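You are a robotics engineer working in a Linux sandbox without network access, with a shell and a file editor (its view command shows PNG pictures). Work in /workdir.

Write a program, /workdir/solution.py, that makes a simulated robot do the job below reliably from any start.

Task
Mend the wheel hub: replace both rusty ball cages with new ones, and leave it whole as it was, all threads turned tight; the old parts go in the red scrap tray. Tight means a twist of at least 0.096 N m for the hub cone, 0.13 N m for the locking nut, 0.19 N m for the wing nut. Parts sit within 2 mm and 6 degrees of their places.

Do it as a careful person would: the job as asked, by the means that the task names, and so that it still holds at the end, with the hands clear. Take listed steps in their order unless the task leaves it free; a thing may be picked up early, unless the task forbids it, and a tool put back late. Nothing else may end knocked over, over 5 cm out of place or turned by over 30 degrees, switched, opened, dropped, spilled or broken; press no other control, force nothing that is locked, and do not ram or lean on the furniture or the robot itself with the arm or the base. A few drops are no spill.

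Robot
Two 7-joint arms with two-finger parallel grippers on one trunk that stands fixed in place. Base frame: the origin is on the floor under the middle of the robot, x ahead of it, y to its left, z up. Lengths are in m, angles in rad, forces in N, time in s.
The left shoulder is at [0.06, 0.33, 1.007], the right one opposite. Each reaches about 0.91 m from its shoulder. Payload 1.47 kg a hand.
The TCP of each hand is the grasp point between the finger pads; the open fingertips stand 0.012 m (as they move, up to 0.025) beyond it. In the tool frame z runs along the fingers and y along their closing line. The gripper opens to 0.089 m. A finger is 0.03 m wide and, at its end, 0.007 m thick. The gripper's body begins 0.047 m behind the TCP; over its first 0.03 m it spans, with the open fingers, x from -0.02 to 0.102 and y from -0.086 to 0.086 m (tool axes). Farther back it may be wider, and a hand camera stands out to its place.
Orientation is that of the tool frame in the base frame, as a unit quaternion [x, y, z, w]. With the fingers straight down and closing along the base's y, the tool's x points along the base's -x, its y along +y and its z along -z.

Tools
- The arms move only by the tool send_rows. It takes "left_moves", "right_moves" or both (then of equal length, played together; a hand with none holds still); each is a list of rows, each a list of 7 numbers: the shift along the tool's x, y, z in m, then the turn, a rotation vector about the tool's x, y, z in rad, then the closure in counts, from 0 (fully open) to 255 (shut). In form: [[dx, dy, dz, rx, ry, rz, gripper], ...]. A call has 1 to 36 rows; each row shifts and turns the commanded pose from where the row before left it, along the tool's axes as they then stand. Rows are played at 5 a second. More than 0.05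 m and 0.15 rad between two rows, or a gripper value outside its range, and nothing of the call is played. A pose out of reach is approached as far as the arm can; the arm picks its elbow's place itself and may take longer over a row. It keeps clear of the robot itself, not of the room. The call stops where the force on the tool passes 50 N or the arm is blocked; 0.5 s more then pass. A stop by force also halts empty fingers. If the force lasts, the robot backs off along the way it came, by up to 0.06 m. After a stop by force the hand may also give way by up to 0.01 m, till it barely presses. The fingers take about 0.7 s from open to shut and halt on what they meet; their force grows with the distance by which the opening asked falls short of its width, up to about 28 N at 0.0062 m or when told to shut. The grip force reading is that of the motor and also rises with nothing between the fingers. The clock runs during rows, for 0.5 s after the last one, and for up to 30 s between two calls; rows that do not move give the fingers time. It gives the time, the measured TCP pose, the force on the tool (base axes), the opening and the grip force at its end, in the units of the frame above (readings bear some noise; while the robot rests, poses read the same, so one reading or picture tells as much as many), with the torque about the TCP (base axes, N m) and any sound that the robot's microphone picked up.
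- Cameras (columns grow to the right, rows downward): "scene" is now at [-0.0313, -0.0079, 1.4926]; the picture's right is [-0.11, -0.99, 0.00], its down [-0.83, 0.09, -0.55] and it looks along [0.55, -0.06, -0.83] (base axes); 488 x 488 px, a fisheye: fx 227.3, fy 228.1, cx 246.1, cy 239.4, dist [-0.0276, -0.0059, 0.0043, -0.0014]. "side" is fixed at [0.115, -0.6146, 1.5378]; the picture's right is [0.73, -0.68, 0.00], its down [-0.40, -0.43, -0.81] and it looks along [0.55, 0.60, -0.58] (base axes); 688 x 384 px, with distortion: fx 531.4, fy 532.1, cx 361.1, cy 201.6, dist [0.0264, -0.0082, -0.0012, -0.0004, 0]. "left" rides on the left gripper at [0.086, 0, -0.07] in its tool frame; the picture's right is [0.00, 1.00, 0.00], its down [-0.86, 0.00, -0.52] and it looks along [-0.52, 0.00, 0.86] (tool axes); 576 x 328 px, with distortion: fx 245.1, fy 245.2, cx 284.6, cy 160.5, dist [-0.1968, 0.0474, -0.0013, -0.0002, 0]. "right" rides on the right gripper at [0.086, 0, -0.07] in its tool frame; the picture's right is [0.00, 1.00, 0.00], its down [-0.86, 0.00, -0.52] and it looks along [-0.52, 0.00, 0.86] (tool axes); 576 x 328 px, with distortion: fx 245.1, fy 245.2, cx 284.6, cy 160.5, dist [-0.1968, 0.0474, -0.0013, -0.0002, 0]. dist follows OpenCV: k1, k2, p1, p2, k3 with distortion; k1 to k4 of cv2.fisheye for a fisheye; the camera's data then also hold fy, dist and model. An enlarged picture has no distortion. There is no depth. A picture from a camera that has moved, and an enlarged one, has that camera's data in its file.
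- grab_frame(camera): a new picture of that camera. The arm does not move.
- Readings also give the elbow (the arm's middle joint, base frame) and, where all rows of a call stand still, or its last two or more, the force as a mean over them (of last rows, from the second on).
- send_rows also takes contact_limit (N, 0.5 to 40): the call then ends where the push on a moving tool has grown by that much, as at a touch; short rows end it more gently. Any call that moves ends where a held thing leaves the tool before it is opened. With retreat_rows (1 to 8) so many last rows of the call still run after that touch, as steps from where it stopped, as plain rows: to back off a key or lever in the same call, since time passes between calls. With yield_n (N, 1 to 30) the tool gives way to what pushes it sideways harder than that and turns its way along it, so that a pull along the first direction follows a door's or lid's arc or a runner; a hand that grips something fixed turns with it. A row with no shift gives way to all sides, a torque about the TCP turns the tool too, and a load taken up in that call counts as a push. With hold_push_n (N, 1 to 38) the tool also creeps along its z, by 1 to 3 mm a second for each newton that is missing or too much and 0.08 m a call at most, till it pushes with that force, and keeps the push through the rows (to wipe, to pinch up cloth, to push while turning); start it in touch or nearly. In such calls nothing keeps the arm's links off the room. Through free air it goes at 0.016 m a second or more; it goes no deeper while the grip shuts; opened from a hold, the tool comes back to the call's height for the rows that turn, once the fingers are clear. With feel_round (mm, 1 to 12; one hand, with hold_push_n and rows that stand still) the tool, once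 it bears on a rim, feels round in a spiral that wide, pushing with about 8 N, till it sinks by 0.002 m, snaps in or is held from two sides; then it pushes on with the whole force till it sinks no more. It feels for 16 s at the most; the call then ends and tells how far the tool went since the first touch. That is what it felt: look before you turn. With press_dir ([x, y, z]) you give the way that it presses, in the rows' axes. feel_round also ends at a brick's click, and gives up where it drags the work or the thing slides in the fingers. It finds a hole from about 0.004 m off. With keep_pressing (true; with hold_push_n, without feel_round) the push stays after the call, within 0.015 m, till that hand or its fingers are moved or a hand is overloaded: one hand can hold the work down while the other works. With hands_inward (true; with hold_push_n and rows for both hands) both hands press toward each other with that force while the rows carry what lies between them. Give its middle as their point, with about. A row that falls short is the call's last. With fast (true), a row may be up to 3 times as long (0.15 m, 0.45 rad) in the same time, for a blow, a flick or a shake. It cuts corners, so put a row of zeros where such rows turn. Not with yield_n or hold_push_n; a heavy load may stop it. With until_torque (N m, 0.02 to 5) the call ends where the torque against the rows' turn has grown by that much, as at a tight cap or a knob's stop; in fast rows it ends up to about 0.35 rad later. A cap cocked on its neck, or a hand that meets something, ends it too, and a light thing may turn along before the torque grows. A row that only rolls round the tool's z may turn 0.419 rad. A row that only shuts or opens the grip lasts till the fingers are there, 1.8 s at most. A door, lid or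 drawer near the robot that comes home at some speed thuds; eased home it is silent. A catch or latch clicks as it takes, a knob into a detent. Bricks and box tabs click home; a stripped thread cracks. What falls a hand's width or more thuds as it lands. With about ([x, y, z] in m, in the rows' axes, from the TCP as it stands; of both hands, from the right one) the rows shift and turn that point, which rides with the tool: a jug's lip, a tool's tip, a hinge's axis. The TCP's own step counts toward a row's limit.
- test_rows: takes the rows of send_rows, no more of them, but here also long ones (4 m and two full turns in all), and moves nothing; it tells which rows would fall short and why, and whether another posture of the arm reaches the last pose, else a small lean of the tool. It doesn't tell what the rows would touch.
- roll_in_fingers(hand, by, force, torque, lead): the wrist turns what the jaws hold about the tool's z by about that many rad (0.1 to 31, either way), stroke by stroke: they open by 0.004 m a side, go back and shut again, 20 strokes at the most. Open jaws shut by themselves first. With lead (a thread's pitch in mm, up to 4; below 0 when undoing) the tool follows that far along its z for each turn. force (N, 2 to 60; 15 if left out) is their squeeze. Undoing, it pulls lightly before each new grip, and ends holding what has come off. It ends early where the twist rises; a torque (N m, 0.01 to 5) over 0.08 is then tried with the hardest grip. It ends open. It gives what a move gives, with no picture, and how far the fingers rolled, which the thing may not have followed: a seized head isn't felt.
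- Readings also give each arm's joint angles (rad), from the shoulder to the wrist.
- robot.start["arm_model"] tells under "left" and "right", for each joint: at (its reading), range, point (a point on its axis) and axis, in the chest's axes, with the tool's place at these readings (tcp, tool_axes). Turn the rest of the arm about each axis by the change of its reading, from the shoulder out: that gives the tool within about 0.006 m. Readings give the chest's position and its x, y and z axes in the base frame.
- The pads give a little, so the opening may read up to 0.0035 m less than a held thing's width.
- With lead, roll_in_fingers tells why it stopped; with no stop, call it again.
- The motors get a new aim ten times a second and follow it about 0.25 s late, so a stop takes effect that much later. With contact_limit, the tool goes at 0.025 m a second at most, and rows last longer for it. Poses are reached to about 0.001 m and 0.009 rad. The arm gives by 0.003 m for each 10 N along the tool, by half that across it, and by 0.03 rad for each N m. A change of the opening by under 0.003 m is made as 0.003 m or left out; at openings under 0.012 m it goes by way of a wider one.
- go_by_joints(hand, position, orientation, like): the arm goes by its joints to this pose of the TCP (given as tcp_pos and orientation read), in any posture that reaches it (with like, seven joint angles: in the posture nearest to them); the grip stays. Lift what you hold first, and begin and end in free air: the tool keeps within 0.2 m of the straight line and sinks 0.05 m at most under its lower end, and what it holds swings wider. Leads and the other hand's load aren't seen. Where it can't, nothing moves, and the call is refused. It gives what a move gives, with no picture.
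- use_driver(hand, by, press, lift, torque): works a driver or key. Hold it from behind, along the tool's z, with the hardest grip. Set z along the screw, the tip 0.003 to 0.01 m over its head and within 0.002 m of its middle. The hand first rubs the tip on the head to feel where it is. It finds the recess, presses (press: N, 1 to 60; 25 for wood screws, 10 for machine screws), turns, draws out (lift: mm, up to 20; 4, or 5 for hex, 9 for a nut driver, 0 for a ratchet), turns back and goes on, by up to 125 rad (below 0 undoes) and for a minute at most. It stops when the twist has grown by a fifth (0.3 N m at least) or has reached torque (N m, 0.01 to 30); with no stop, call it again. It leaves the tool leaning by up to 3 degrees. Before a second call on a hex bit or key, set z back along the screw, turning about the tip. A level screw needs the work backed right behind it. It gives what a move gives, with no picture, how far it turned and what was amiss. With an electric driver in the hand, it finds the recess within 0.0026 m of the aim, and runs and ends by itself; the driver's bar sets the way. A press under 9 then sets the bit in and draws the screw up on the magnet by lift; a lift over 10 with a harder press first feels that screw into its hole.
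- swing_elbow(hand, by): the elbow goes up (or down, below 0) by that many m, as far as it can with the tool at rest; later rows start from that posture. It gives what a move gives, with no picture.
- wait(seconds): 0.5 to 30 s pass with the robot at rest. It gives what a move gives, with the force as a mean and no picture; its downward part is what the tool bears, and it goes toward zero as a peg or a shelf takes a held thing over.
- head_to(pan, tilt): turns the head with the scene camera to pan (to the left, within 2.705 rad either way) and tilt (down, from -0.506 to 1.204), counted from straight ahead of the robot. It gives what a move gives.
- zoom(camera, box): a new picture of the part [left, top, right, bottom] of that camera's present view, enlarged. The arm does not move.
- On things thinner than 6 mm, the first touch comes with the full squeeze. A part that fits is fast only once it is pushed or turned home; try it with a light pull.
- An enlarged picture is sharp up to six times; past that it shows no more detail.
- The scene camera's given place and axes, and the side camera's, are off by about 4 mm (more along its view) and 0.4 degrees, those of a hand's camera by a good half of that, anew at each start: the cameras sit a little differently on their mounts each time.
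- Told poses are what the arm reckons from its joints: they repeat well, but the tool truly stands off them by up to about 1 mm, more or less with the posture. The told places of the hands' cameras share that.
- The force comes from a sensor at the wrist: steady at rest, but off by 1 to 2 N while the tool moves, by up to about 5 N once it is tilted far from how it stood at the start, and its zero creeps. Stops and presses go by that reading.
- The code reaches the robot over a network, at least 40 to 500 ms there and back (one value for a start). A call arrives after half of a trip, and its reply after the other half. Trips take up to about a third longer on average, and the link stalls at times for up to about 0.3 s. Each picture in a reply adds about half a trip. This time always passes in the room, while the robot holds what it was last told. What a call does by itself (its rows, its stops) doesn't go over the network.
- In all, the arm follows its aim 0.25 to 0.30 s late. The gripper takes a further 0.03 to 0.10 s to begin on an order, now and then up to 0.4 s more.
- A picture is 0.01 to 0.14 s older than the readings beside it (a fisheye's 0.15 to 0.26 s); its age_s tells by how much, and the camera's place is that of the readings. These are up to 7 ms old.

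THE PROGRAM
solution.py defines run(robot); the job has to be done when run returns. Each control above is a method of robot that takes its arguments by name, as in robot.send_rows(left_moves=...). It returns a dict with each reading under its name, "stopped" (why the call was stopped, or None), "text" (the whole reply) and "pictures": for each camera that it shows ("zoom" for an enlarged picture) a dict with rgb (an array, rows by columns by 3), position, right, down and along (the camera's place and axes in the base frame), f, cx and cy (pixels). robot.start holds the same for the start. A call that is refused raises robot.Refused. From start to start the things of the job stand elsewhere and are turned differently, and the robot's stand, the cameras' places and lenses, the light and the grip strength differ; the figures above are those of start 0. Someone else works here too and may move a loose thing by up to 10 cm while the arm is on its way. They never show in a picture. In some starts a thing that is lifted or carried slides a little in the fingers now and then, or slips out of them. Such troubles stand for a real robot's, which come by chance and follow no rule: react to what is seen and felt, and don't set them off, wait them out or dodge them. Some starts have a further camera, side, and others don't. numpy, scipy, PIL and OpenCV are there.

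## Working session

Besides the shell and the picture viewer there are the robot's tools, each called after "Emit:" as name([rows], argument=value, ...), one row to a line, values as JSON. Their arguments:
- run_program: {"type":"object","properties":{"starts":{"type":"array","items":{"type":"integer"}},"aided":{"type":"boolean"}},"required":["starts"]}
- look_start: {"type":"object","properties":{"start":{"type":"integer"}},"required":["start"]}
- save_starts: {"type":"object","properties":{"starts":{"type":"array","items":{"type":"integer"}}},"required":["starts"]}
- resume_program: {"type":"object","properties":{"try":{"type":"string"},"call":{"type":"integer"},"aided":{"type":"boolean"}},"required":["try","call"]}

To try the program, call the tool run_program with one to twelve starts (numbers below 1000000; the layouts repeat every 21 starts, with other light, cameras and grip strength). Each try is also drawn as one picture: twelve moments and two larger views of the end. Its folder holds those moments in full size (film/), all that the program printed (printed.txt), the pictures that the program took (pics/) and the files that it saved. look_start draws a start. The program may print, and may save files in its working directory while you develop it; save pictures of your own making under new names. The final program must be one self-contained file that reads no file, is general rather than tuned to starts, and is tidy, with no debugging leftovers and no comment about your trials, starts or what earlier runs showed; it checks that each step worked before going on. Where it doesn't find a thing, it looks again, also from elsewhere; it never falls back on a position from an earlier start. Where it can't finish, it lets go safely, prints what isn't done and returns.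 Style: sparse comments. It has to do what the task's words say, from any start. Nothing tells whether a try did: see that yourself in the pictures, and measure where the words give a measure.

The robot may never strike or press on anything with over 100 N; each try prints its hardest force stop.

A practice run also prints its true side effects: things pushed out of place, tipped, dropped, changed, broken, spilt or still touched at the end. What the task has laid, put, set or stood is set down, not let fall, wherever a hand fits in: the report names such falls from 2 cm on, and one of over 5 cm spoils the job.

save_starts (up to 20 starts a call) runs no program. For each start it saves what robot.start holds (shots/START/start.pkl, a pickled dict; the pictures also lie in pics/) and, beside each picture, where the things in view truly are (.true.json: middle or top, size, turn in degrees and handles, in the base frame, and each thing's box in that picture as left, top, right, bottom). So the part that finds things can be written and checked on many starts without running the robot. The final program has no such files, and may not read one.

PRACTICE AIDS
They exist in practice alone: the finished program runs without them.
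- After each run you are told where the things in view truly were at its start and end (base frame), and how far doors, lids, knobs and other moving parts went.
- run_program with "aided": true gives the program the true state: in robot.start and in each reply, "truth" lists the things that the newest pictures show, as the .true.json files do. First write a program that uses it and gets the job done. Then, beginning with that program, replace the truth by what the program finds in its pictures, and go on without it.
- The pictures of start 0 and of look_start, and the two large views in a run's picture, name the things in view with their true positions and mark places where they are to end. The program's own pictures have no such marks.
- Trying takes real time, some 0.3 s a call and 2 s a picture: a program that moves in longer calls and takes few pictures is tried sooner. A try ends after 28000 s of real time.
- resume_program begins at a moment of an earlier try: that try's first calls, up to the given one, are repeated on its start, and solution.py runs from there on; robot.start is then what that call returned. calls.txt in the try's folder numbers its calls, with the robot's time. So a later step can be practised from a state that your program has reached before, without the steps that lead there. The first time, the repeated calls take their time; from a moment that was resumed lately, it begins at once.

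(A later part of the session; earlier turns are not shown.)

```bash
cd /workdir && sed -n 1,420p dev/main.py
```

```text
"""Mends the wheel hub with the left arm: strips it, swaps both ball cages and builds it up again."""
from contextlib import suppress
from dataclasses import dataclass, replace
from functools import partial
from typing import Callable, Optional

import cv2
import numpy as np
from scipy.spatial.transform import Rotation as Rot

TURN = 2 * np.pi
UP = np.array([0.0, 0.0, 1.0])
SHOULDER = np.array([0.06, 0.33, 1.007])
ARM_LENGTH = 0.646  # from the shoulder to the wrist
WRIST_BEHIND, WRIST_ASIDE = 0.247, 0.076  # from the TCP
RIGHT_REST = np.array([0.33, -0.42, 1.12])
FINGERTIPS = np.array([0.0, 0.0, 0.025])
FINGER_CORNER = np.array([-0.015, 0.0, 0.0249])
OPEN = 0.0895
PITCH = 0.001
EASY = 0.5  # the wrist turns from about this yaw, counted from the arm's bearing, to nearly a full turn

# Heights over the board.
PLATE_TOP = 0.012
PEDESTAL = 0.012
TRAY_FLOOR = 0.004
AXLE_TOP = 0.178
CRUISE = 0.205

# Places about the jig, x away from the robot: where to try parking a part, and where to look for one.
PARKING = [(-0.115, 0.06), (-0.115, 0.0), (-0.115, -0.06), (-0.035, 0.2), (-0.035, 0.28),
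           (-0.125, 0.195), (-0.125, 0.3), (-0.11, 0.37), (-0.11, -0.3), (0.0, -0.33)]
LOOKOUTS = [(x, y) for x in (-0.09, 0.02) for y in (-0.34, -0.17, 0.0, 0.17, 0.34)]


class Trouble(Exception):
    """The job can't go on."""


class OutOfReach(Trouble):
    """The arm fell short of a pose."""


class NotSeen(Trouble):
    """A part is nowhere on the board."""


class Slipped(Exception):
    """The held part has left the fingers."""


def at(point, height):
    return np.array([point[0], point[1], height])


def apart(a, b):
    return np.linalg.norm(np.asarray(a)[..., :2] - np.asarray(b)[..., :2], axis=-1)


def rotate(points, angle):
    c, s = np.cos(angle), np.sin(angle)
    return np.asarray(points) @ np.array([[c, s], [-s, c]])


def inside(places, middle, direction, halves):
    return (np.abs(rotate(places[..., :2] - middle[:2], -direction)) < halves).all(-1)


def bearing(point):
    return np.arctan2(point[1] - SHOULDER[1], point[0] - SHOULDER[0])


def nearest(angle, target, period=TURN):
    return angle + period * round((target - angle) / period)


def facing(yaw, lean=0.0):
    """Fingers down, camera on the side opposite to yaw; a positive lean brings the camera underneath."""
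    return Rot.from_euler('z', yaw) * Rot.from_quat([0, 1, 0, 0]) * Rot.from_euler('y', -lean)


def within_reach(tcp, rotation):
    """Draws a place for the TCP in toward the shoulder as far as the arm's length asks."""
    axis = rotation.apply(UP)
    inward = at(SHOULDER - tcp, 0) / apart(SHOULDER, tcp)
    for drawn in np.arange(0, 0.4, 0.0005):
        span = tcp + drawn * inward - WRIST_BEHIND * axis - SHOULDER
        if np.hypot(span @ axis, np.linalg.norm(np.cross(span, axis)) - WRIST_ASIDE) < ARM_LENGTH:
            break
    return tcp + drawn * inward


def limited(vector, length):
    return (vector * length / max(np.linalg.norm(vector), length)).round(4)


def ramp(x, zero, one):
    return np.clip((x - zero) / (one - zero), 0, 1)


# Colours take the log ratios of red and of blue to green, less those of the wooden board.
def blue(r, b):
    return ramp(b - r, 0.35, 0.55) * ramp(r, -0.12, -0.22)


def red(r, b):
    return ramp(r, 0.2, 0.35) * ramp(r + b, 0.15, 0.3)


def steel(r, b):
    return ramp(b - r, 0.1, 0.28) * ramp(r, -0.3, -0.2) * ramp(r, 0.08, 0.0)


def brass(r, b):
    return ramp(-b - r, 0.06, 0.25)


def steel_or_brass(r, b):
    return np.maximum(steel(r, b), brass(r, b))


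def pale(r, b):
    return ramp(b - r, 0.0, 0.12) * ramp(r, -0.3, -0.2)


def rust(r, b):
    return ramp(r, 0.15, 0.3) * ramp(b, 0.1, 0.0) * ramp(r + b, 0.05, 0.15)


def bare_wood(r, b):
    return ramp(np.hypot(r, b), 0.2, 0.12)


def disc(radius, sides=32):
    angles = np.arange(sides) * TURN / sides
    return radius * np.column_stack([np.cos(angles), np.sin(angles)])


def box(length, width, x=0.0):
    return np.array([[1, 1], [-1, 1], [-1, -1], [1, -1]]) * [length / 2, width / 2] + [x, 0]


@dataclass(eq=False)
class Shape:
    colour: Callable
    prisms: list  # outline, bottom and top of each, from the lowest up
    face: float  # height of the face with the hole
    hole: float
    period: float = 0.0
    from_afar: Optional['Shape'] = None

    @property
    def radius(self):
        return max(np.abs(outline).max() for outline, _, _ in self.prisms)

    @classmethod
    def lying(cls, colour, *cylinders):
        """Cylinders on one level axis along x: radius, length and middle of each."""
        axis = max(cylinders)[0]
        return cls(colour, [(box(length, 2 * radius * np.cos(a), x), axis - radius * np.sin(a), axis + radius * np.sin(a))
                            for radius, length, x in cylinders for a in (0.25, 0.6, 0.95, 1.3)], axis, 0, np.pi)


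@dataclass(eq=False)
class Grasp:
    lean: float
    point: np.ndarray  # the middle of the part's underside, in the tool frame

    @classmethod
    def pinch(cls, height, lean=0.0, finger=FINGERTIPS, ahead=0.0):
        """The grasp that has this point of the fingers so high up the part."""
        lean = np.radians(lean)
        return cls(lean, finger - facing(0, lean).inv().apply([ahead, 0, height]))


@dataclass
class Thread:
    turns: float  # from the first bite to tight
    twist: float  # wrist torque that makes sure of tight, rubbing included
    stroke: float
    gap: float  # opening at which the fingers can turn round the nut


@dataclass(eq=False)
class Part:
    name: str
    shape: Shape
    width: float
    seat: float
    grasp: Grasp
    thread: Optional[Thread] = None
    mouth: float = 0.0  # height at which the axle enters its hole
    fallen: Optional['Part'] = None  # the same part lying on its side
    place: Optional[np.ndarray] = None  # where it stands while it is off the axle
    home: Optional[np.ndarray] = None  # where it can be put back
    yaw: float = 0.0
    undone: float = 0.0  # turns
    sight_error: Optional[np.ndarray] = None


HEXAGON = disc(0.017 / np.sqrt(3), 6)
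WINGS = ([(box(0.009, 0.004, x), 0.003, 0.018) for x in (-0.0135, 0.0135)]
         + [(box(0.011, 0.004, x), 0.01, 0.022) for x in (-0.0235, 0.0235)])
FLANGES = [(disc(0.026), 0, 0.009), (disc(0.026), 0.063, 0.066), (disc(0.017), 0.066, 0.072)]
BALLS = Shape(pale, [(disc(0.0017) + ball, 0.0045, 0.0045) for ball in disc(0.0101, 10)], 0.0045, 0.001, TURN / 10)
RUSTY_CAGE = Shape(rust, [(disc(0.013), 0.002, 0.004)], 0.004, 0.0065)
NEW_CAGE = replace(RUSTY_CAGE, colour=steel_or_brass, from_afar=BALLS)

# A leaning hand clears the axle's tip; a finger's corner reaches the cage that lies sunk in the shell.
FROM_SIDE = Grasp.pinch(0.003, 40, np.array([0.004, 0, 0.0189]))
FROM_CUP = Grasp.pinch(0.003, -70, FINGER_CORNER, ahead=-0.003)
FROM_ABOVE = Grasp.pinch(-0.001)

SPOOL = [(0.012, 0.06, 0)] + [(radius, length, side * x) for side in (1, -1)
                              for radius, length, x in ((0.026, 0.003, 0.0285), (0.017, 0.006, 0.033))]
FALLEN_SHELL = Part('hub shell', Shape.lying(steel, *SPOOL), 0.024, 0, Grasp.pinch(0.017, 20))
FALLEN_NUT = Part('locking nut', Shape.lying(brass, (0.009, 0.008, 0)), 0.018, 0, Grasp.pinch(0.0055, 20))

WING_NUT = Part('wing nut', Shape(steel, [(disc(0.0094), 0, 0.014)] + WINGS, 0.014, 0.0045, np.pi),
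                0.019, 0.154, Grasp.pinch(0.0015), Thread(6.1, 0.36, np.pi, 0.075))
LOCKING_NUT = Part('locking nut', Shape(brass, [(HEXAGON, 0, 0.008)], 0.008, 0.0045, TURN / 6),
                   0.017, 0.146, Grasp.pinch(0.001), Thread(6.0, 0.29, TURN * 5 / 6, 0.027), fallen=FALLEN_NUT)
DUST_SHIELD = Part('dust shield', Shape(steel, [(disc(0.0175), 0, 0.013)], 0.013, 0.005),
                   0.035, 0.133, Grasp.pinch(0.001), mouth=0.011)
HUB_CONE = Part('hub cone', Shape(steel, [(disc(0.011), 0, 0.005), (HEXAGON, 0.005, 0.014)], 0.014, 0.0045, TURN / 6),
                0.017, 0.128, Grasp.pinch(0.0065), Thread(3.0, 0.2, TURN * 5 / 6, 0.027))
HUB_SHELL = Part('hub shell', Shape(steel, FLANGES, 0.072, 0.0135),
                 0.052, 0.055, Grasp.pinch(0.0645, 40, np.array([0, 0, 0.0103])), fallen=FALLEN_SHELL)
OLD_UPPER = Part('upper rusty cage', RUSTY_CAGE, 0.026, 0.124, FROM_CUP)
OLD_LOWER = Part('lower rusty cage', RUSTY_CAGE, 0.026, 0.052, FROM_SIDE)
NEW_LOWER = Part('new lower cage', NEW_CAGE, 0.026, 0.052, FROM_SIDE)
NEW_UPPER = Part('new upper cage', NEW_CAGE, 0.026, 0.127, FROM_ABOVE)


class View:
    """A picture of the hand's camera that can be laid out flat at any height."""

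    def __init__(self, picture, wood=None, hidden=()):
        self.picture = picture
        self.camera = np.array(picture['position'])
        log = np.log(cv2.GaussianBlur(picture['rgb'].astype(np.float32), (0, 0), 1.0) + 4)
        self.chroma = log[..., ::2] - log[..., 1:2]
        self.neutral = np.median(self.chroma, axis=(0, 1)) if wood is None else wood
        self.chroma -= self.neutral
        mask = np.zeros(log.shape[:2], np.uint8)
        for corners in hidden:
            cv2.fillConvexPoly(mask, cv2.convexHull(self.project(corners).astype(np.int32)), 1)
        self.chroma[mask > 0] = np.nan

    def project(self, points):
        picture = self.picture
        axes = np.array([picture['right'], picture['down'], picture['along']])
        local = (points - self.camera) @ axes.T
        rays = local[..., :2] / np.maximum(local[..., 2:], 0.01)
        k1, k2 = picture.get('dist', (0, 0))[:2]
        r2 = np.minimum((rays ** 2).sum(-1, keepdims=True), 4)
        pixels = picture['f'] * (1 + k1 * r2 + k2 * r2 ** 2) * rays + [picture['cx'], picture['cy']]
        return pixels.astype(np.float32)

    @staticmethod
    def grid(centre, half, cell):
        steps = np.arange(-round(half / cell), round(half / cell) + 1) * cell
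        x, y = np.meshgrid(steps, steps, indexing='ij')
        return np.stack([x, y, 0 * x], -1) + centre

    def flat(self, centre, half, cell):
        """Red and blue ratios on a level square, rows along x; NaN where it isn't seen."""
        pixels = self.project(self.grid(centre, half, cell))
        chroma = cv2.remap(self.chroma, pixels, None, cv2.INTER_LINEAR, borderValue=(np.nan, np.nan))
        return chroma[..., 0], chroma[..., 1]

    def share(self, colour, centre, half):
        values = colour(*self.flat(centre, half, 0.001))
        return np.nanmean(values) if np.isfinite(values).any() else 0.0

    def rectangles(self, colour, centre, half):
        """Middle, length, width and direction of each four-cornered patch of a colour, the largest first."""
        cell = half / 300
        mask = (np.nan_to_num(colour(*self.flat(centre, half, cell))) > 0.5).astype(np.uint8)
        mask = cv2.morphologyEx(mask, cv2.MORPH_OPEN, np.ones((5, 5), np.uint8))
        outlines, _ = cv2.findContours(mask, cv2.RETR_EXTERNAL, cv2.CHAIN_APPROX_SIMPLE)
        for hull in sorted(map(cv2.convexHull, outlines), key=cv2.contourArea, reverse=True):
            middle, (a, b), angle = cv2.minAreaRect(hull[..., ::-1].copy())
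            if cv2.contourArea(hull) > 0.75 * a * b:
                yield (centre + at(np.array(middle) * cell - half, 0), max(a, b) * cell, min(a, b) * cell,
                       np.radians(angle + (90 if b > a else 0)))

    def template(self, shape, foot, yaw, cell):
        """Weights for a shape as seen from here: positive on its top faces, negative round its outline."""
        eye = self.camera - foot
        reach = round((shape.radius + 0.012) / cell)

        def pixels(outline, height):
            seen = eye[:2] + (rotate(outline, yaw) - eye[:2]) * (eye[2] - shape.face) / (eye[2] - height)
            return np.round((seen[:, ::-1] / cell + reach) * 16).astype(np.int32)

        body, top = np.zeros((2, 2 * reach + 1, 2 * reach + 1), np.uint8)
        for outline, low, high in shape.prisms:
            hull = cv2.convexHull(np.vstack([pixels(outline, low), pixels(outline, high)]))
            cv2.fillConvexPoly(body, hull, 1, shift=4)
            cv2.fillConvexPoly(top, hull, 0, shift=4)
            cv2.fillConvexPoly(top, pixels(outline, high), 1, shift=4)
        top = cv2.fillConvexPoly(top, pixels(disc(shape.hole), shape.face), 0, shift=4) if shape.hole else body
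        around = (body == 0) & (cv2.distanceTransform(1 - body, cv2.DIST_L2, 3) * cell < 0.003)
        return (top / top.sum() - around / around.sum()).astype(np.float32)

    def match(self, shape, foot, half, cell, allowed=None):
        """Score up to 1, place and yaw of the best fit of a shape near foot."""
        places = self.grid(foot, half, cell)
        barred = 0 if allowed is None else ~allowed(places)
        yaws = np.arange(0, shape.period or 0.1, 0.1)
        templates = [self.template(shape, foot, yaw, cell) for yaw in yaws]
        span = (len(places) // 2 + len(templates[0]) // 2) * cell
        image = np.nan_to_num(shape.colour(*self.flat(foot + shape.face * UP, span, cell)))
        scores = np.array([cv2.matchTemplate(image, each, cv2.TM_CCORR) - barred for each in templates])
        best = np.unravel_index(scores.argmax(), scores.shape)
        return scores[best], places[best[1:]], yaws[best[0]]


class Arm:
    """Moves a point that rides with the tool. Moves are queued with to() and played with run()."""

    def __init__(self, robot):
        self.robot, self.reply = robot, robot.start
        self.point = np.zeros(3)
        self.closure, self.holding, self.path = 0, False, []
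        self.lean = 0.0
        self.sync(bearing(self.position) + 2.0)

    def read(self, name):
        return np.array(self.reply[f'left_{name}'], float)

    @property
    def rotation(self):
        return Rot.from_quat(self.read('orientation'))

    @property
    def position(self):
        return self.read('tcp_pos') + self.rotation.apply(self.point)

    @property
    def width(self):
        return float(self.read('gripper_width'))

    def sync(self, rough_yaw):
        """Goes on from the measured pose."""
        self.aim, self.aim_rotation, self.target = self.read('tcp_pos'), self.rotation, self.position
        across = self.rotation.apply([0, 1, 0])
        self.yaw = nearest(np.arctan2(-across[0], across[1]), rough_yaw)
        forward, _, down = Rot.from_euler('z', -self.yaw).apply(self.rotation.apply([0, 0, 1]))
        lean = np.arctan2(forward, -down)
        if abs(lean - self.lean) > 0.04:
            self.lean = lean

    def ride(self, point):
        self.target = self.target + facing(self.yaw, self.lean).apply(point - self.point)
        self.point = point

    def still(self, rows):
        """Begins a call with rows that stand still."""
        self.path = [(self.aim, self.aim_rotation, self.closure, self.yaw)] * rows
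        return self

    def jaws(self, opening):
        self.holding = False
        self.closure = int(np.clip(round(255 * (1 - opening / OPEN)), 0, 255))
        return self.still(1)

    def to(self, target=None, yaw=None, lean=None, step=0.035, turn=0.41):
        start = np.array([*self.target, self.yaw, self.lean])
        self.target = self.target if target is None else target
        self.yaw = self.yaw if yaw is None else yaw
        self.lean = self.lean if lean is None else lean
        end = np.array([*self.target, self.yaw, self.lean])
        distance, angle = np.linalg.norm((end - start)[:3]), np.linalg.norm((end - start)[3:])
        if start[4] or end[4] or distance > 0.005:
            turn = 0.125
        rows = max(1, distance / step, angle / turn)
        for pose in np.linspace(start, end, int(np.ceil(rows - 1e-6)) + 1)[1:]:
            rotation = facing(*pose[3:])
            tcp = within_reach(pose[:3] - rotation.apply(self.point), rotation)
            self.path.append((tcp, rotation, self.closure, pose[3]))
        return self

    def row(self, tcp, rotation, closure):
        """The step to a pose, cut to what a row may do; the next row makes up for the rest."""
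        shift = self.aim_rotation.inv().apply(tcp - self.aim)
        turn = (self.aim_rotation.inv() * rotation).as_rotvec()
        if abs(turn[2]) > 0.149:
            shift, turn = limited(shift, 0.001), limited(turn * UP, 0.418)
        else:
            shift, turn = limited(shift, 0.049), limited(turn, 0.149)
        self.aim = self.aim + self.aim_rotation.apply(shift)
        self.aim_rotation = self.aim_rotation * Rot.from_rotvec(turn)
        return [*shift.tolist(), *turn.tolist(), closure]

    def run(self, **options):
        """Plays the queued moves and tells whether one of the options ended them."""
        path, self.path = self.path, []
        for first in range(0, len(path), 36):
            chunk = path[first:first + 36]
            self.reply = self.robot.send_rows(left_moves=[self.row(*each[:3]) for each in chunk], **options)
            stopped, short = self.reply['stopped'], 'out of reach' in self.reply['text']
            if stopped or short or 'hold_push_n' in options:
                yaws = [each[3] for each in chunk]
                self.sync((min(yaws) + max(yaws)) / 2)
            elif np.linalg.norm(self.read('ft_force')) < 2.5:
                error = self.read('tcp_pos') - self.aim
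                self.aim = self.aim + error * (1 if np.linalg.norm(error) > 0.002 else 0.25)
            if self.holding and (self.width < 0.012 or 'left the tool' in (stopped or '')):
                self.holding = False
                raise Slipped
            if short:
                raise OutOfReach('a pose is out of reach')
            if stopped and not options:
                raise Trouble(f'the arm was stopped: {stopped}')
            if stopped:
                return True
        return False
```

```bash
cd /workdir && sed -n 420,780p dev/main.py
```

```text
    def unwind(self, height):
        """Goes by the joints to a half-stretched posture that leaves every joint room both ways."""
        ahead = bearing(self.position)
        place = at(SHOULDER[:2] + rotate((0.53, 0), ahead), height)
        self.reply = self.robot.go_by_joints(hand='left', position=place.tolist(),
                                             orientation=facing(ahead + 0.6).as_quat().tolist(),
                                             like=[-ahead - 0.4, 0.3, 0.4, 1.8, 0.0, 1.5, -2.5])
        self.sync(ahead + 0.6)

    def settle(self):
        """Works off the arm's small standing error, in free air."""
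        goal = self.target
        for _ in range(3):
            if np.linalg.norm((self.position - goal) * [1, 1, 0.5]) < 0.0005:
                return
            self.aim = self.aim + (self.read('tcp_pos') - self.aim) / 3
            self.to(goal + 0.002 * UP).to(goal).to().run()

    def lower(self, height, careful=0.009, limit=3):
        """Goes straight down, slowly over the last stretch, and tells whether it touched something."""
        if self.target[2] > height + careful + 0.001:
            self.to(at(self.target, height + careful), step=0.004)
        return self.to(at(self.target, height), step=0.001).run(contact_limit=limit)


class Job:
    def __init__(self, robot):
        self.robot = robot
        self.arm = Arm(robot)
        self.first_view = View(robot.start['pictures']['left'])
        self.first_pose = self.arm.position, self.arm.rotation
        self.parts = [replace(part) for part in (WING_NUT, LOCKING_NUT, DUST_SHIELD, HUB_CONE, OLD_UPPER,
                                                 HUB_SHELL, OLD_LOWER, NEW_LOWER, NEW_UPPER)]
        self.wood = self.board = self.origin = self.heading = self.axle = self.jig_yaw = self.tray = None
        self.held = None

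    def steps(self):
        wing, lock, shield, cone, old_upper, shell, old_lower, new_lower, new_upper = self.parts
        return ([('find the hub', partial(self.find_hub, wing)), ('find the scrap tray', self.find_tray),
                 ('find the new cages', partial(self.find_new_cages, new_upper, new_lower))]
                + [(f'take off the {part.name}', partial(self.strip, part))
                   for part in (wing, lock, shield, cone, old_upper, shell, old_lower)]
                + [(f'fit the {part.name}', partial(self.fit, part))
                   for part in (new_lower, shell, new_upper, cone, shield, lock, wing)])

    # Moving about

    def on_axle(self, height):
        return at(self.axle, self.board + height)

    def on_board(self, offset):
        return at(self.origin + rotate(offset, self.heading), self.board)

    def park_right_hand(self):
        start = self.robot.start
        shift = Rot.from_quat(start['right_orientation']).inv().apply(RIGHT_REST - start['right_tcp_pos'])
        rows = int(np.linalg.norm(shift) / 0.035) + 1
        self.robot.send_rows(right_moves=[[*(shift / rows).tolist(), 0, 0, 0, 0]] * rows)

    def clearance(self, place, yaw, lean=0.0):
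        """Room between the hub and the body of a hand that works at this place."""
        x, y = rotate(self.axle - place[:2], -yaw)
        back, front = (0.3, 0.0) if lean < 0 else (0.05, 0.125)
        return np.hypot(max(x - back, -front - x, 0), max(abs(y) - 0.09, 0)) - 0.026

    def open_above(self, place):
        """Tells whether an upright hand can work at this place."""
        tcp = place + FINGERTIPS + 0.03 * UP
        return apart(place, self.axle) > 0.085 and apart(within_reach(tcp, facing(0)), tcp) == 0

    def others(self, part):
        return [other for other in self.parts if other.name != part.name and other.place is not None]

    def crowding(self, part, yaw):
        """The share of the open fingers that would come down on the tray's rim, the jig or another part."""
        fingers = part.place[:2] + rotate([(x, side * (part.width / 2 + y)) for x in (-0.016, 0, 0.016)
                                           for y in (0.006, 0.014, 0.022) for side in (1, -1)], yaw)
        taken = self.in_tray(fingers, 0.01) & ~self.in_tray(fingers, -0.002)
        taken |= self.on_plate(fingers, -0.04 if self.on_plate(part.place, 0) else 0.002)
        for other in self.others(part):
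            taken |= apart(fingers, other.place) < other.shape.radius + 0.002
        return taken.mean()

    def best_yaw(self, place, lean=0.0, part=None, avoid=()):
        """A yaw within the wrist's range that keeps the hand off the hub and, given a part, suits its flats."""
        if lean < 0:
            easy = bearing(place) + np.pi
            choices = easy + np.arange(-1.3, 1.3, 0.05)
        else:
            easy = max(bearing(place), bearing(self.axle)) + EASY
            choices = bearing(place) + EASY + np.arange(-0.15, 0.8 if lean > 0.5 else 5.6, 0.05)
        period = part.shape.period if part else 0

        def cost(yaw):
            askew = abs(nearest(part.yaw, yaw, period) - yaw) if period else 0
            crowding = self.crowding(part, yaw) if part else 0
            return (0.2 * abs(yaw - easy) + askew + 50 * (askew > period / 8) + 20 * crowding
                    + 5 * sum(abs(yaw - each) < 0.5 for each in avoid)
                    - 1000 * min(self.clearance(place, yaw, lean), 0.016))

        return min(choices, key=cost)

    def travel(self, goal, yaw, lean=0.0):
        """Takes the riding point to the goal, from a fresh posture if a joint comes to its end."""
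        arm = self.arm
        try:
            self.route(goal, yaw, lean)
        except OutOfReach:
            with suppress(OutOfReach):
                arm.to(at(arm.target, self.board + CRUISE + 0.07)).run()
            arm.unwind(self.board + CRUISE + 0.15)
            self.route(goal, yaw, lean)

    def route(self, goal, yaw, lean):
        """Goes over the axle's tip unless it is a short way."""
        arm = self.arm
        big_turn = abs(yaw - arm.yaw) > 0.8
        short = apart(goal, arm.target) < 0.05 and not big_turn
        height = max(goal[2], arm.target[2] if short else self.board + CRUISE)
        if arm.target[2] < height:
            arm.to(at(arm.target, height))
        if big_turn:
            arm.to(at(goal, height), arm.yaw + bearing(goal) - bearing(arm.target), 0.0).to(yaw=yaw)
        arm.to(at(goal, height), yaw, lean)
        if self.clearance(goal, yaw, lean) < 0.015 and goal[2] < height:
            arm.run()
            arm.to(goal, step=0.005).run(contact_limit=4)
        else:
            arm.to(goal).run()

    def reach(self, place, yaw, grasp, opening):
        """Brings the open fingers down round a part and tells whether they got there."""
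        arm = self.arm
        arm.ride(grasp.point)
        arm.jaws(opening)
        self.travel(place + 0.03 * UP, yaw, grasp.lean)
        arm.to(at(arm.target, place[2]), step=0.003).run(contact_limit=4)
        return arm.position[2] < place[2] + 0.002

    def grip(self, part, place):
        """Shuts on a part that stands at this place, which becomes the riding point."""
        arm = self.arm
        arm.jaws(0).run()
        if not -0.003 < arm.width - part.width < 0.0035:
            return False
        offset = arm.rotation.inv().apply(place - arm.position) * [1, 0, 1]
        arm.ride(arm.point + offset)
        arm.target = arm.position
        return True

    def carry(self, part):
        self.held, self.arm.holding, part.place = part, True, None

    def release(self, part, rise=0.04):
        self.held = None
        self.arm.jaws(part.width + 0.013).to(self.arm.target + rise * UP).run()

    # Seeing

    def look(self, point=None, half=None, hub=False):
        """The whole picture, or an enlarged one round a point; the fingers are masked, and the hub unless wanted."""
        arm = self.arm
        if point is None:
            picture = self.robot.grab_frame(camera='left')['pictures']['left']
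        else:
            tcp, rotation = self.first_pose
            point = tcp + (rotation * arm.rotation.inv()).apply(point - arm.read('tcp_pos'))
            first = self.first_view
            size = np.array(first.chroma.shape[1::-1])
            rows = half * first.picture['f'] / ((point - first.camera) @ first.picture['along'])
            reach = size * np.clip(rows / size[1], 0.085, 0.49)
            middle = np.clip(first.project(point), reach, size - reach)
            corners = [int(value) for value in (*(middle - reach), *(middle + reach))]
            picture = self.robot.zoom(camera='left', box=corners)['pictures']['zoom']
        finger = np.array([[x, arm.width / 2 + y, z] for x in (-0.017, 0.017)
                           for y, z in ((-0.002, 0.027), (0.01, 0.027), (-0.002, -0.03), (0.03, -0.03))])
        hidden = [arm.read('tcp_pos') + arm.rotation.apply(finger * [1, side, 1]) for side in (1, -1)]
        if self.axle is not None and not hub:
            hidden.append(np.array([self.on_axle(z) + at(rim, 0) for z, radius in ((0.01, 0.03), (0.18, 0.02))
                                    for rim in disc(radius, 8)]))
        return View(picture, self.wood, hidden)

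    def hover(self, place, yaw=None, lean=0.0):
        """Goes to where the camera has a place on the board in plain view."""
        arm = self.arm
        yaw = bearing(place) + EASY if yaw is None else yaw
        if not arm.holding:
            arm.ride(FINGERTIPS)
            arm.jaws(OPEN)
        rotation = facing(yaw, lean)
        camera = rotation.apply([0.086, 0, -0.07] - arm.point) + CRUISE * UP
        ray = rotation.apply([-0.36, 0, 0.93])
        goal = place[:2] - (camera - ray * camera[2] / ray[2])[:2]
        self.travel(at(goal, self.board + CRUISE), yaw, lean)

    def gauge_plate(self, view, guess, half):
        """Places the jig and the board by the known size of the jig's blue plate, if the view shows it."""
        for middle, length, width, _ in view.rectangles(blue, guess, half):
            scale = 0.26 / (length + width)
            if 0.6 < scale < 1.7 and width > 0.75 * length:
                top = view.camera + (middle - view.camera) * scale
                self.axle, self.board = top[:2], top[2] - PLATE_TOP
                return True
        return False

    def find_plate(self):
        view = self.first_view
        for x, y in ((0.45, 0.2), (0.45, -0.1), (0.4, 0.45), (0.3, 0.2), (0.45, 0.2)):
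            if self.gauge_plate(view, view.camera + [0.15, 0, -0.35], 0.45):
                return
            self.arm.to(np.array([x, y, 1.15]), bearing((x, y)) + EASY).run()
            view = self.look()
        raise Trouble('the jig is not to be seen')

    def touch_axle(self):
        """Comes closer look by look, then takes the board's height from a touch on the axle's tip."""
        arm = self.arm
        arm.ride(FINGERTIPS)
        for side in bearing(self.axle) + EASY + np.arange(3):
            for height in (CRUISE + 0.07, CRUISE + 0.02):
                arm.jaws(OPEN)
                self.travel(self.on_axle(height), side)
                self.gauge_plate(self.look(hub=True), self.on_axle(PLATE_TOP), 0.25)
            arm.jaws(0).to(self.on_axle(CRUISE + 0.02)).run()
            touched = arm.lower(self.board + AXLE_TOP - 0.02, careful=0.04, limit=2.5)
            board = arm.position[2] - AXLE_TOP
            arm.to(self.on_axle(CRUISE + 0.02)).run()
            if touched and abs(board - self.board) < 0.015:
                self.board = board
                return
        raise Trouble("the axle's tip is not where it was seen")

    def see_plate(self, side):
        """Middle and direction of the plate, seen from over the axle."""
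        self.arm.ride(FINGERTIPS)
        self.arm.jaws(OPEN)
        self.travel(self.on_axle(CRUISE), side)
        view = self.look(hub=True)
        for middle, length, width, direction in view.rectangles(blue, self.on_axle(PLATE_TOP), 0.2):
            if abs(length - 0.14) < 0.02 and abs(width - 0.12) < 0.02:
                return middle[:2], nearest(direction - np.pi / 2, self.jig_yaw or 0, np.pi), view
        raise Trouble('the jig is not to be seen from close by')

    def four_sides(self):
        """Views from these yaws cancel the error of the camera's mount."""
        return bearing(self.axle) + EASY + np.arange(4) * TURN / 4

    def find_hub(self, wing):
        arm = self.arm
        self.park_right_hand()
        self.find_plate()
        arm.unwind(self.board + CRUISE + 0.12)
        self.touch_axle()
        self.axle, self.jig_yaw, view = self.see_plate(bearing(self.axle) + EASY)
        self.origin, self.heading = self.axle, self.jig_yaw
        self.wood = view.neutral + np.nanmedian(view.flat(self.on_board((-0.095, 0)), 0.03, 0.001), axis=(1, 2))

        sides, sightings = self.four_sides(), []
        for side in sides:
            arm.jaws(OPEN).to(yaw=side).run()
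            foot = self.on_axle(wing.seat)
            sightings.append(self.look(foot, 0.045, hub=True).match(wing.shape, foot, 0.014, 0.0003))
        scores, places, yaws = map(np.array, zip(*sightings))
        if scores.mean() < 0.3:
            raise Trouble('there is no wing nut on the hub')
        self.axle = self.origin = places.mean(axis=0)[:2]
        for part in self.parts:
            part.yaw = self.heading
        wing.yaw = yaws[scores.argmax()]
        wing.sight_error = np.mean([rotate(place[:2] - self.axle, -side) for place, side in zip(places, sides)], axis=0)

    def follow_jig(self):
        """Takes up the jig's new place if it has been moved."""
        middle, _, _ = self.see_plate(bearing(self.axle) + EASY)
        if apart(middle, self.axle) > 0.008:
            self.axle = middle
            middles, yaws, _ = zip(*map(self.see_plate, self.four_sides()))
            for part in self.parts:
                if part.place is None:
                    part.yaw += np.mean(yaws) - self.jig_yaw
            self.axle, self.jig_yaw = np.mean(middles, axis=0), np.mean(yaws)

    def lookouts(self, guess):
        return [at(guess, self.board)] + sorted(map(self.on_board, LOOKOUTS), key=lambda place: apart(place, guess))

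    def find_tray(self, yaw=EASY, lean=0.0):
        """Yaw counts from the bearing."""
        for place in self.lookouts(self.on_board((0, -0.15)) if self.tray is None else self.tray[0]):
            self.hover(place, bearing(place) + yaw, lean)
            view = self.look()
            for middle, length, width, direction in view.rectangles(red, place + 0.018 * UP, 0.3):
                if abs(length - 0.133) < 0.016 and abs(width - 0.107) < 0.016:
                    self.tray = at(middle, self.board + TRAY_FLOOR), direction
                    return
        raise Trouble('the red tray is not to be seen')

    def in_tray(self, places, margin):
        middle, direction = self.tray
        return inside(places, middle, direction, np.array([0.06, 0.045]) + margin)

    def on_plate(self, places, margin):
        return inside(places, self.axle, self.jig_yaw, np.array([0.06, 0.07]) + margin)

    def vacant(self, part, places):
        """Places on the board where this part can be."""
        free = inside(places, self.on_board((-0.04, 0)), self.heading, (0.135, 0.425))
        for other in self.others(part):
            free &= apart(places, other.place) > 0.022
        return free

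    def grounded(self, place):
        """The place at the height of what lies under it."""
        for part in self.parts:
            if part.home is not None and apart(place, part.home) < 0.012:
                return at(place, part.home[2])
        level = PLATE_TOP if self.on_plate(place, 0) else TRAY_FLOOR if self.in_tray(place, 0) else 0
        return at(place, self.board + level)

    def inspect(self, part):
        """Looks closely where the part should stand; gives the score, the place, its yaw and the hand's."""
        arm = self.arm
        yaw = self.best_yaw(part.place)
        face = part.place + part.shape.face * UP
        if self.open_above(part.place):
            arm.ride(FINGERTIPS)
            arm.jaws(max(2 * part.shape.radius + 0.02, 0.05))
            self.travel(face + 0.04 * UP, yaw)
        else:
            self.hover(part.place, yaw)
        view = self.look(face, max(0.04, part.shape.radius + 0.014))
        return *view.match(part.shape, part.place, 0.014, 0.0002, partial(self.vacant, part)), yaw

    def confirm(self, part):
        """Brings the part's place up to date if it stands near it, and gives the score of the sighting."""
        for _ in range(3):
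            score, place, turned, yaw = self.inspect(part)
            if score < 0.4:
                break
            errors = [each.sight_error for each in self.parts if each.sight_error is not None]
            error = part.sight_error if part.sight_error is not None else np.mean(errors or [(0, 0)], axis=0)
            before, part.place, part.yaw = part.place, place - at(rotate(error, yaw), 0), turned
            if apart(before, part.place) < 0.005:
                return score
        return 0

    def sweep(self, forms, guess, level):
        """Looks all over the board, from near the guess outward, then from the other side; gives the form seen."""
        for yaw in (EASY, np.pi):
            for spot in self.lookouts(guess):
                foot = spot + level * UP
                self.hover(spot, bearing(spot) + yaw)
                view = self.look(foot + forms[0].shape.face * UP, 0.085)
                scores = []
                for form in forms:
                    shape = form.shape.from_afar or form.shape
                    score, place, _ = view.match(shape, foot, 0.1, 0.0006, partial(self.vacant, form))
                    form.place = place if level else self.grounded(place)
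                    scores.append(self.confirm(form) if score > 0.27 else 0)
                if max(scores):
                    return forms[np.argmax(scores)]
```

```bash
cd /workdir && sed -n 780,1091p dev/main.py
```

```text
                    return forms[np.argmax(scores)]
        forms[0].place = None
        raise NotSeen(f'the {forms[0].name} is not to be seen')

    def search(self, part, guess, level=0.0):
        """Finds a part, and stands it up if it lies on its side."""
        for _ in range(4):
            if self.sweep([part, part.fallen] if part.fallen else [part], guess, level) is part:
                return
            with suppress(Slipped):
                self.stand_up(part)
            self.held, guess = None, self.arm.position
        raise Trouble(f'the {part.name} does not stand up')

    def find_new_cages(self, *cages):
        guess = self.tray[0] + at(rotate((-0.08, 0), self.heading), 0)
        for cage in cages:
            self.search(cage, guess, PEDESTAL)
            guess = cage.home = cage.place

    def free_spot(self):
        for offset in PARKING:
            spot = self.on_board(offset)
            if all(part.place is None or apart(spot, part.place) > 0.05 for part in self.parts):
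                self.hover(spot)
                if self.look(spot, 0.06).share(bare_wood, spot, 0.024) > 0.97:
                    return spot
        raise Trouble('there is no room on the board')

    # Parts on the board

    def set_down(self, part, spot, lean=0.0):
        arm = self.arm
        self.travel(spot + 0.02 * UP, self.best_yaw(spot, lean), lean)
        arm.lower(spot[2] - 0.012, careful=0.018)
        part.place = at(arm.position, spot[2])
        self.release(part)
        score, place, part.yaw, yaw = self.inspect(part)
        if score < 0.4 or apart(place, part.place) > 0.006:
            self.search(part, part.place)
        else:
            part.sight_error = rotate((place - part.place)[:2], -yaw)

    def stand_up(self, part):
        """Takes a fallen part across its middle and gives it a quarter turn about the closing line."""
        arm, fallen = self.arm, part.fallen
        spot = self.free_spot()
        self.pick(fallen)
        arm.ride(arm.point + arm.rotation.inv().apply(fallen.shape.face * UP))
        lean = arm.lean - np.pi / 2
        for height in (CRUISE + 0.045, 0.06):
            self.travel(spot + height * UP, self.best_yaw(spot, lean), lean)
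        arm.lower(spot[2], careful=0.045)
        self.release(part, 0.06)

    def grasp_for(self, part):
        """A cage that lies on the flat is taken from above; the hand leans where an upright one doesn't get."""
        grasp = part.grasp
        if part.shape in (NEW_CAGE, RUSTY_CAGE) and (part.home is None or apart(part.place, part.home) > 0.012):
            grasp = FROM_ABOVE
        if grasp.lean or self.open_above(part.place):
            return grasp
        return Grasp.pinch(max(grasp.point[2] - FINGERTIPS[2], 0.0005), -55, FINGER_CORNER, ahead=-0.001)

    def pick(self, part):
        """Takes a part up from wherever it stands by now."""
        arm, blocked = self.arm, []
        for _ in range(6):
            if not self.confirm(part):
                self.search(part, part.place)
                blocked = []
            grasp, place = self.grasp_for(part), part.place
            yaw = self.best_yaw(place, grasp.lean, part, blocked)
            if self.reach(place, yaw, grasp, part.width + 0.014) and self.grip(part, place):
                self.carry(part)
                if not arm.to(arm.target + 0.03 * UP, step=0.005).run(contact_limit=10):
                    return
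                part.place = place
            blocked.append(yaw)
            self.release(part)
        raise Trouble(f'the {part.name} gives no hold')

    def scrap(self, cage):
        """Sets the held cage down in the tray, where the hand has to stand more upright."""
        arm = self.arm
        yaw, lean = (np.pi, -np.radians(50)) if arm.lean < 0 else (0.3, min(arm.lean, np.radians(22)))
        away_from = next((other.place for other in self.others(cage) if other.shape is RUSTY_CAGE), self.axle)
        for attempt in range(4):
            if attempt:
                self.find_tray(yaw, lean)
            middle, direction = self.tray
            ends = [middle + at(rotate((side * 0.022, 0), direction), 0) for side in (1, -1)]
            spot = max(ends, key=partial(apart, away_from))
            self.travel(spot + 0.035 * UP, bearing(spot) + yaw, lean)
            if self.look().share(red, middle, 0.035) > 0.75:
                arm.lower(spot[2], careful=0.015)
                if arm.position[2] < spot[2] + 0.017 and self.in_tray(arm.position, -0.008):
                    break
        else:
            raise Trouble('the tray takes no cage')
        self.release(cage)
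        self.find_tray()
        cage.place = spot
        if not self.confirm(cage):
            self.search(cage, spot)

    # Parts on the axle

    def stroke_range(self, nut):
        middle = bearing(self.axle) + np.pi + EASY / 2
        return middle - nut.thread.stroke / 2, middle + nut.thread.stroke / 2

    def nut_place(self, nut):
        return self.on_axle(nut.seat + PITCH * np.clip(nut.undone, 0, nut.thread.turns))

    def regrip(self, nut, yaw, settle=False):
        arm = self.arm
        arm.ride(nut.grasp.point)
        arm.jaws(nut.thread.gap).to(self.nut_place(nut), yaw).run()
        if settle:
            arm.settle()
        if not self.grip(nut, self.nut_place(nut)):
            raise Trouble(f'the {nut.name} gives no hold on the axle')

    def lift_off(self, part):
        self.carry(part)
        for _ in range(2):
            if not self.arm.to(at(self.arm.target, self.board + CRUISE), step=0.005).run(contact_limit=10):
                return
        raise Trouble(f'the {part.name} does not come off the axle')

    def unscrew(self, nut):
        """Undoes the gripped nut stroke by stroke, until it follows a light pull."""
        arm, thread = self.arm, nut.thread
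        low, high = self.stroke_range(nut)
        if not nut.undone:
            arm.to(yaw=arm.yaw + 0.15, turn=0.05).run()
        middles = []
        while nut.undone < thread.turns + 4:
            start = arm.position
            nut.undone += (high - arm.yaw) / TURN
            end = at(arm.target, self.nut_place(nut)[2])
            arm.to(end, high)
            pull = nut.undone > thread.turns
            if pull:
                arm.to(end + 0.0025 * UP).to()
            arm.run()
            if pull and arm.position[2] > end[2] + 0.0013 and arm.read('ft_force')[2] > -2:
                return
            if thread.stroke == np.pi and 0.9 < nut.undone < 4:
                # Half a turn carries the hand evenly round the true axis.
                middles.append((start + arm.position)[:2] / 2)
                self.axle = np.mean(middles, axis=0)
            self.regrip(nut, low)
        raise Trouble(f'the {nut.name} does not come undone')

    def take(self, part):
        """Grips a part where it sits on the axle, lifts it off, and tells whether it was there."""
        arm, grasp = self.arm, FROM_CUP if part.grasp is FROM_ABOVE else part.grasp
        place, yaw = self.on_axle(part.seat), bearing(self.axle) + EASY
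        if part.thread:
            period = part.shape.period
            place, yaw = self.nut_place(part), nearest(part.yaw, self.stroke_range(part)[0] + period / 2 - 0.3, period)
        if grasp is FROM_CUP:
            arm.ride(grasp.point)
            arm.jaws(0.03)
            self.travel(place + 0.005 * UP, bearing(self.axle) + np.pi, grasp.lean)
            arm.settle()
            arm.lower(place[2] - 0.003, limit=2)
        elif self.reach(place, yaw, grasp, part.width + 0.013):
            arm.settle()
        if arm.position[2] > place[2] + 0.002 or not self.grip(part, place):
            self.release(part)
            return False
        if part.thread:
            self.unscrew(part)
            part.yaw = arm.yaw
        self.lift_off(part)
        return True

    def fetch(self, part):
        """Gets hold of a part: where it is known to stand, else on the axle, else wherever it has got to."""
        if part.place is None:
            for _ in range(4):
                if self.take(part):
                    return
                self.follow_jig()
            self.search(part, self.axle)
        self.pick(part)

    def lose(self, part):
        """Looks for a part that has slipped; one that isn't on the board will be tried for on the axle."""
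        self.held = None
        if apart(self.arm.position, self.axle) > 0.02:
            with suppress(NotSeen):
                self.search(part, self.arm.position)

    def strip(self, part):
        """Takes a part off the axle: a rusty cage goes in the tray, any other onto the board."""
        if part.shape is not RUSTY_CAGE:
            part.home = self.free_spot()
        for _ in range(5):
            try:
                self.fetch(part)
                if part.shape is not RUSTY_CAGE:
                    return self.set_down(part, part.home, self.arm.lean)
                self.scrap(part)
                if self.in_tray(part.place, 0):
                    return
            except Slipped:
                self.lose(part)
        raise Trouble(f'the {part.name} keeps getting away')

    def slide_on(self, part):
        """Lowers the held part along the axle as far as it goes and tells whether that is far enough."""
        arm = self.arm
        rest, yaw = self.on_axle(part.seat), bearing(self.axle) + EASY
        if part.thread:
            part.undone = part.thread.turns
            rest, yaw = self.nut_place(part), self.stroke_range(part)[1]
        self.travel(self.on_axle(AXLE_TOP + 0.02), yaw, arm.lean)
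        entry = self.on_axle(AXLE_TOP - part.mouth)
        borne = arm.to(entry + 0.004 * UP, step=0.004).run(contact_limit=3)
        if not borne:
            arm.settle()
            arm.to(entry - 0.005 * UP, step=0.001)
            borne = arm.lower(rest[2] - 0.012, careful=0.018, limit=3.5)
        for spiral in (3, 6):
            if arm.position[2] < rest[2] + 0.009:
                break
            arm.still(5).run(hold_push_n=8, feel_round=spiral, press_dir=arm.rotation.inv().apply(-UP).tolist())
            if arm.position[2] > rest[2] + 0.003:
                borne = arm.lower(rest[2] - 0.012, careful=0.018, limit=3.5)
        return borne and abs(arm.position[2] - rest[2]) < 0.009 and apart(arm.position, self.axle) < 0.006

    def tighten(self, nut):
        """Screws the nut down in long strokes, and in small steps once the twist rises."""
        arm, thread = self.arm, nut.thread
        period = nut.shape.period
        low, high = self.stroke_range(nut)
        self.regrip(nut, arm.yaw, settle=True)
        zero = arm.read('wrist_torque')[2]
        twist, careful = 0.0, 0
        while nut.undone > -4 and twist < thread.twist:
            if arm.yaw < low + (-0.3 if careful else 0.25):
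                self.regrip(nut, arm.yaw + period * np.floor((high + 0.3 - arm.yaw) / period))
            before = arm.yaw
            if careful:
                step = 0.1 if twist < 0.15 else 0.05 if twist < 0.27 else 0.025
                arm.to(yaw=arm.yaw - step, turn=0.05).run()
                twist = arm.read('wrist_torque')[2] - zero
                careful = 4 if twist > 0.09 else careful - 1
            else:
                start = at(arm.target, self.nut_place(nut)[2])
                if nut.undone > thread.turns - 1.4:
                    start = start - 0.0012 * UP
                    arm.to(start).run()
                arm.to(start - PITCH * (arm.yaw - low) / TURN * UP, low, turn=0.27)
                careful = 4 if arm.run(until_torque=0.12) else 0
            nut.undone -= (before - arm.yaw) / TURN
        self.release(nut, 0.05)
        if twist < thread.twist:
            raise Trouble(f'the {nut.name} does not get tight')
        if nut.undone > 0.7:
            raise Trouble(f'the {nut.name} is tight {nut.undone:.1f} turns short of its seat')

    def fit(self, part):
        arm = self.arm
        for _ in range(6):
            try:
                self.fetch(part)
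                if arm.lean == part.grasp.lean and self.slide_on(part):
                    break
                self.set_down(part, part.home, arm.lean)
                self.follow_jig()
            except Slipped:
                if apart(arm.position, self.axle) < 0.02 and arm.position[2] < self.board + AXLE_TOP - 0.004:
                    break
                self.lose(part)
        else:
            raise Trouble(f'the {part.name} does not go on the axle')
        self.held = None
        self.tighten(part) if part.thread else self.release(part)

    def stand_clear(self):
        """Puts down whatever is still held and takes the hand away."""
        arm = self.arm
        if self.origin is None:
            return
        if self.held and apart(arm.position, self.axle) > 0.02:
            arm.lower(self.board - 0.012)
        elif self.held:
            arm.lower(self.board + self.held.seat - 0.005)
        arm.jaws(arm.width + 0.014)
        arm.ride(FINGERTIPS)
        self.travel(at(self.on_board((-0.2, 0.1)), self.board + 0.28), bearing(self.axle) + 2 * EASY)


def run(robot):
    job = Job(robot)
    steps = job.steps()
    try:
        while steps:
            steps[0][1]()
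            steps.pop(0)
        print('The hub is mended.')
    except (Trouble, Slipped, robot.Refused) as trouble:
        print(f'Stopped: {trouble}. Not done: {", ".join(name for name, _ in steps)}.')
    try:
        job.stand_clear()
    except (Trouble, Slipped, robot.Refused) as trouble:
        print(f'The hand may not be clear: {trouble}.')
```

```bash
cd /workdir && ls runs/031_start100 && for s in 100 101 102 103 104 105 106 107 108 109; do d=runs/031_start$s; echo "$s calls=$(wc -l < $d/calls.txt) $(tail -1 $d/calls.txt | cut -c1-100) | $(cat $d/printed.txt | tail -2 | tr '\n' ' ')"; done; head -5 runs/031_start100/calls.txt | cut -c1-200; cat dev/tw_slip.py; cat dev/build.py
```

```text
calls.txt
film
film.png
pics
printed.txt
solution.py
100 calls=403 403 983.0 s send_rows | The hub is mended. 
101 calls=402 402 945.9 s send_rows | The hub is mended. 
102 calls=401 401 1049.2 s send_rows | The hub is mended. 
103 calls=395 395 1000.8 s send_rows | The hub is mended. 
104 calls=401 401 1005.9 s send_rows | The hub is mended. 
105 calls=406 406 1022.8 s send_rows | The hub is mended. 
106 calls=390 390 903.3 s send_rows | The hub is mended. 
107 calls=399 399 980.2 s send_rows | The hub is mended. 
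108 calls=398 398 948.3 s send_rows | The hub is mended. 
109 calls=391 391 975.3 s send_rows | The hub is mended. 
1 2.4 s send_rows
2 4.5 s go_by_joints
3 6.9 s send_rows
4 7.3 s grab_frame
5 8.8 s send_rows
def TWEAK(dev):
    """Lets go of chosen parts in mid carry and reports it as a slip."""
    seed = int(dev.start['pictures']['left']['rgb'].sum() % 99991); rng = np.random.default_rng(seed)
    PLANS = [[('locking nut', 'strip'), ('hub shell', 'strip'), ('new lower cage', 'fit')],
             [('upper rusty cage', 'strip'), ('hub shell', 'fit'), ('new upper cage', 'fit')],
             [('lower rusty cage', 'strip'), ('new lower cage', 'fit'), ('locking nut', 'fit')],
             [('locking nut', 'strip'), ('upper rusty cage', 'strip'), ('hub shell', 'strip'), ('new upper cage', 'fit')]]
    plan = list(globals().get('PLAN') or PLANS[seed % 4]); phase = ['']
    for n in ('strip', 'fit'):
        def wrap(f, n=n):
            def g(self, part): phase[0] = n; return f(self, part)
            return g
        setattr(Job, n, wrap(getattr(Job, n)))
    f = dev.send_rows
    def g(**k):
        j = dev.job; rows = k.get('left_moves')
        if rows and j.held and (j.held.name, phase[0]) in plan and len(k) == 1 and len(rows) >= 4 and apart(j.arm.aim, j.arm.read('tcp_pos')) > 0.06:
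            plan.remove((j.held.name, phase[0])); name = j.held.name
            i = int(rng.integers(1, len(rows) - 1)); c = int(round(255 * (1 - (j.held.width + 0.003) / OPEN)))
            dev.r.send_rows(left_moves=[r[:6] + [c if n >= i else r[6]] for n, r in enumerate(rows[:i + 3])])
            dev.r.wait(seconds=1.5)
            r = dict(f(left_moves=[[0] * 6 + [255]])); r['stopped'] = 'the held thing left the tool'
            tn = 'rusty ball cage' if 'rusty' in name else 'new ball cage' if 'new' in name else name
            T = [t for t in dev.r.grab_frame(camera='scene').get('truth', []) + r.get('truth', []) if t['name'] == tn and 'centre' in t]
            dev.log('DROP', name, sorted({(dev.mm(t['centre']), t['tilt']) for t in T}), loud=True)
            return r
        return f(**k)
    dev.send_rows = g
"""build.py [state.pk [until]] [-t tweak.py]"""
import sys
a=sys.argv[1:]; s=open('/workdir/dev/main.py').read()+open('/workdir/dev/wrap.py').read()
if '-t' in a:
    i=a.index('-t'); s+='\n'+open(a[i+1]).read(); del a[i:i+2]
if a:
    import pickle; b=open(a[0],'rb').read(); s+='\nSTATE = %r\n'%b; print('resume at call',pickle.loads(b)['call'])
    if len(a)>1: s+='UNTIL = %s\n'%a[1]
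open('/workdir/solution.py','w').write(s)
```

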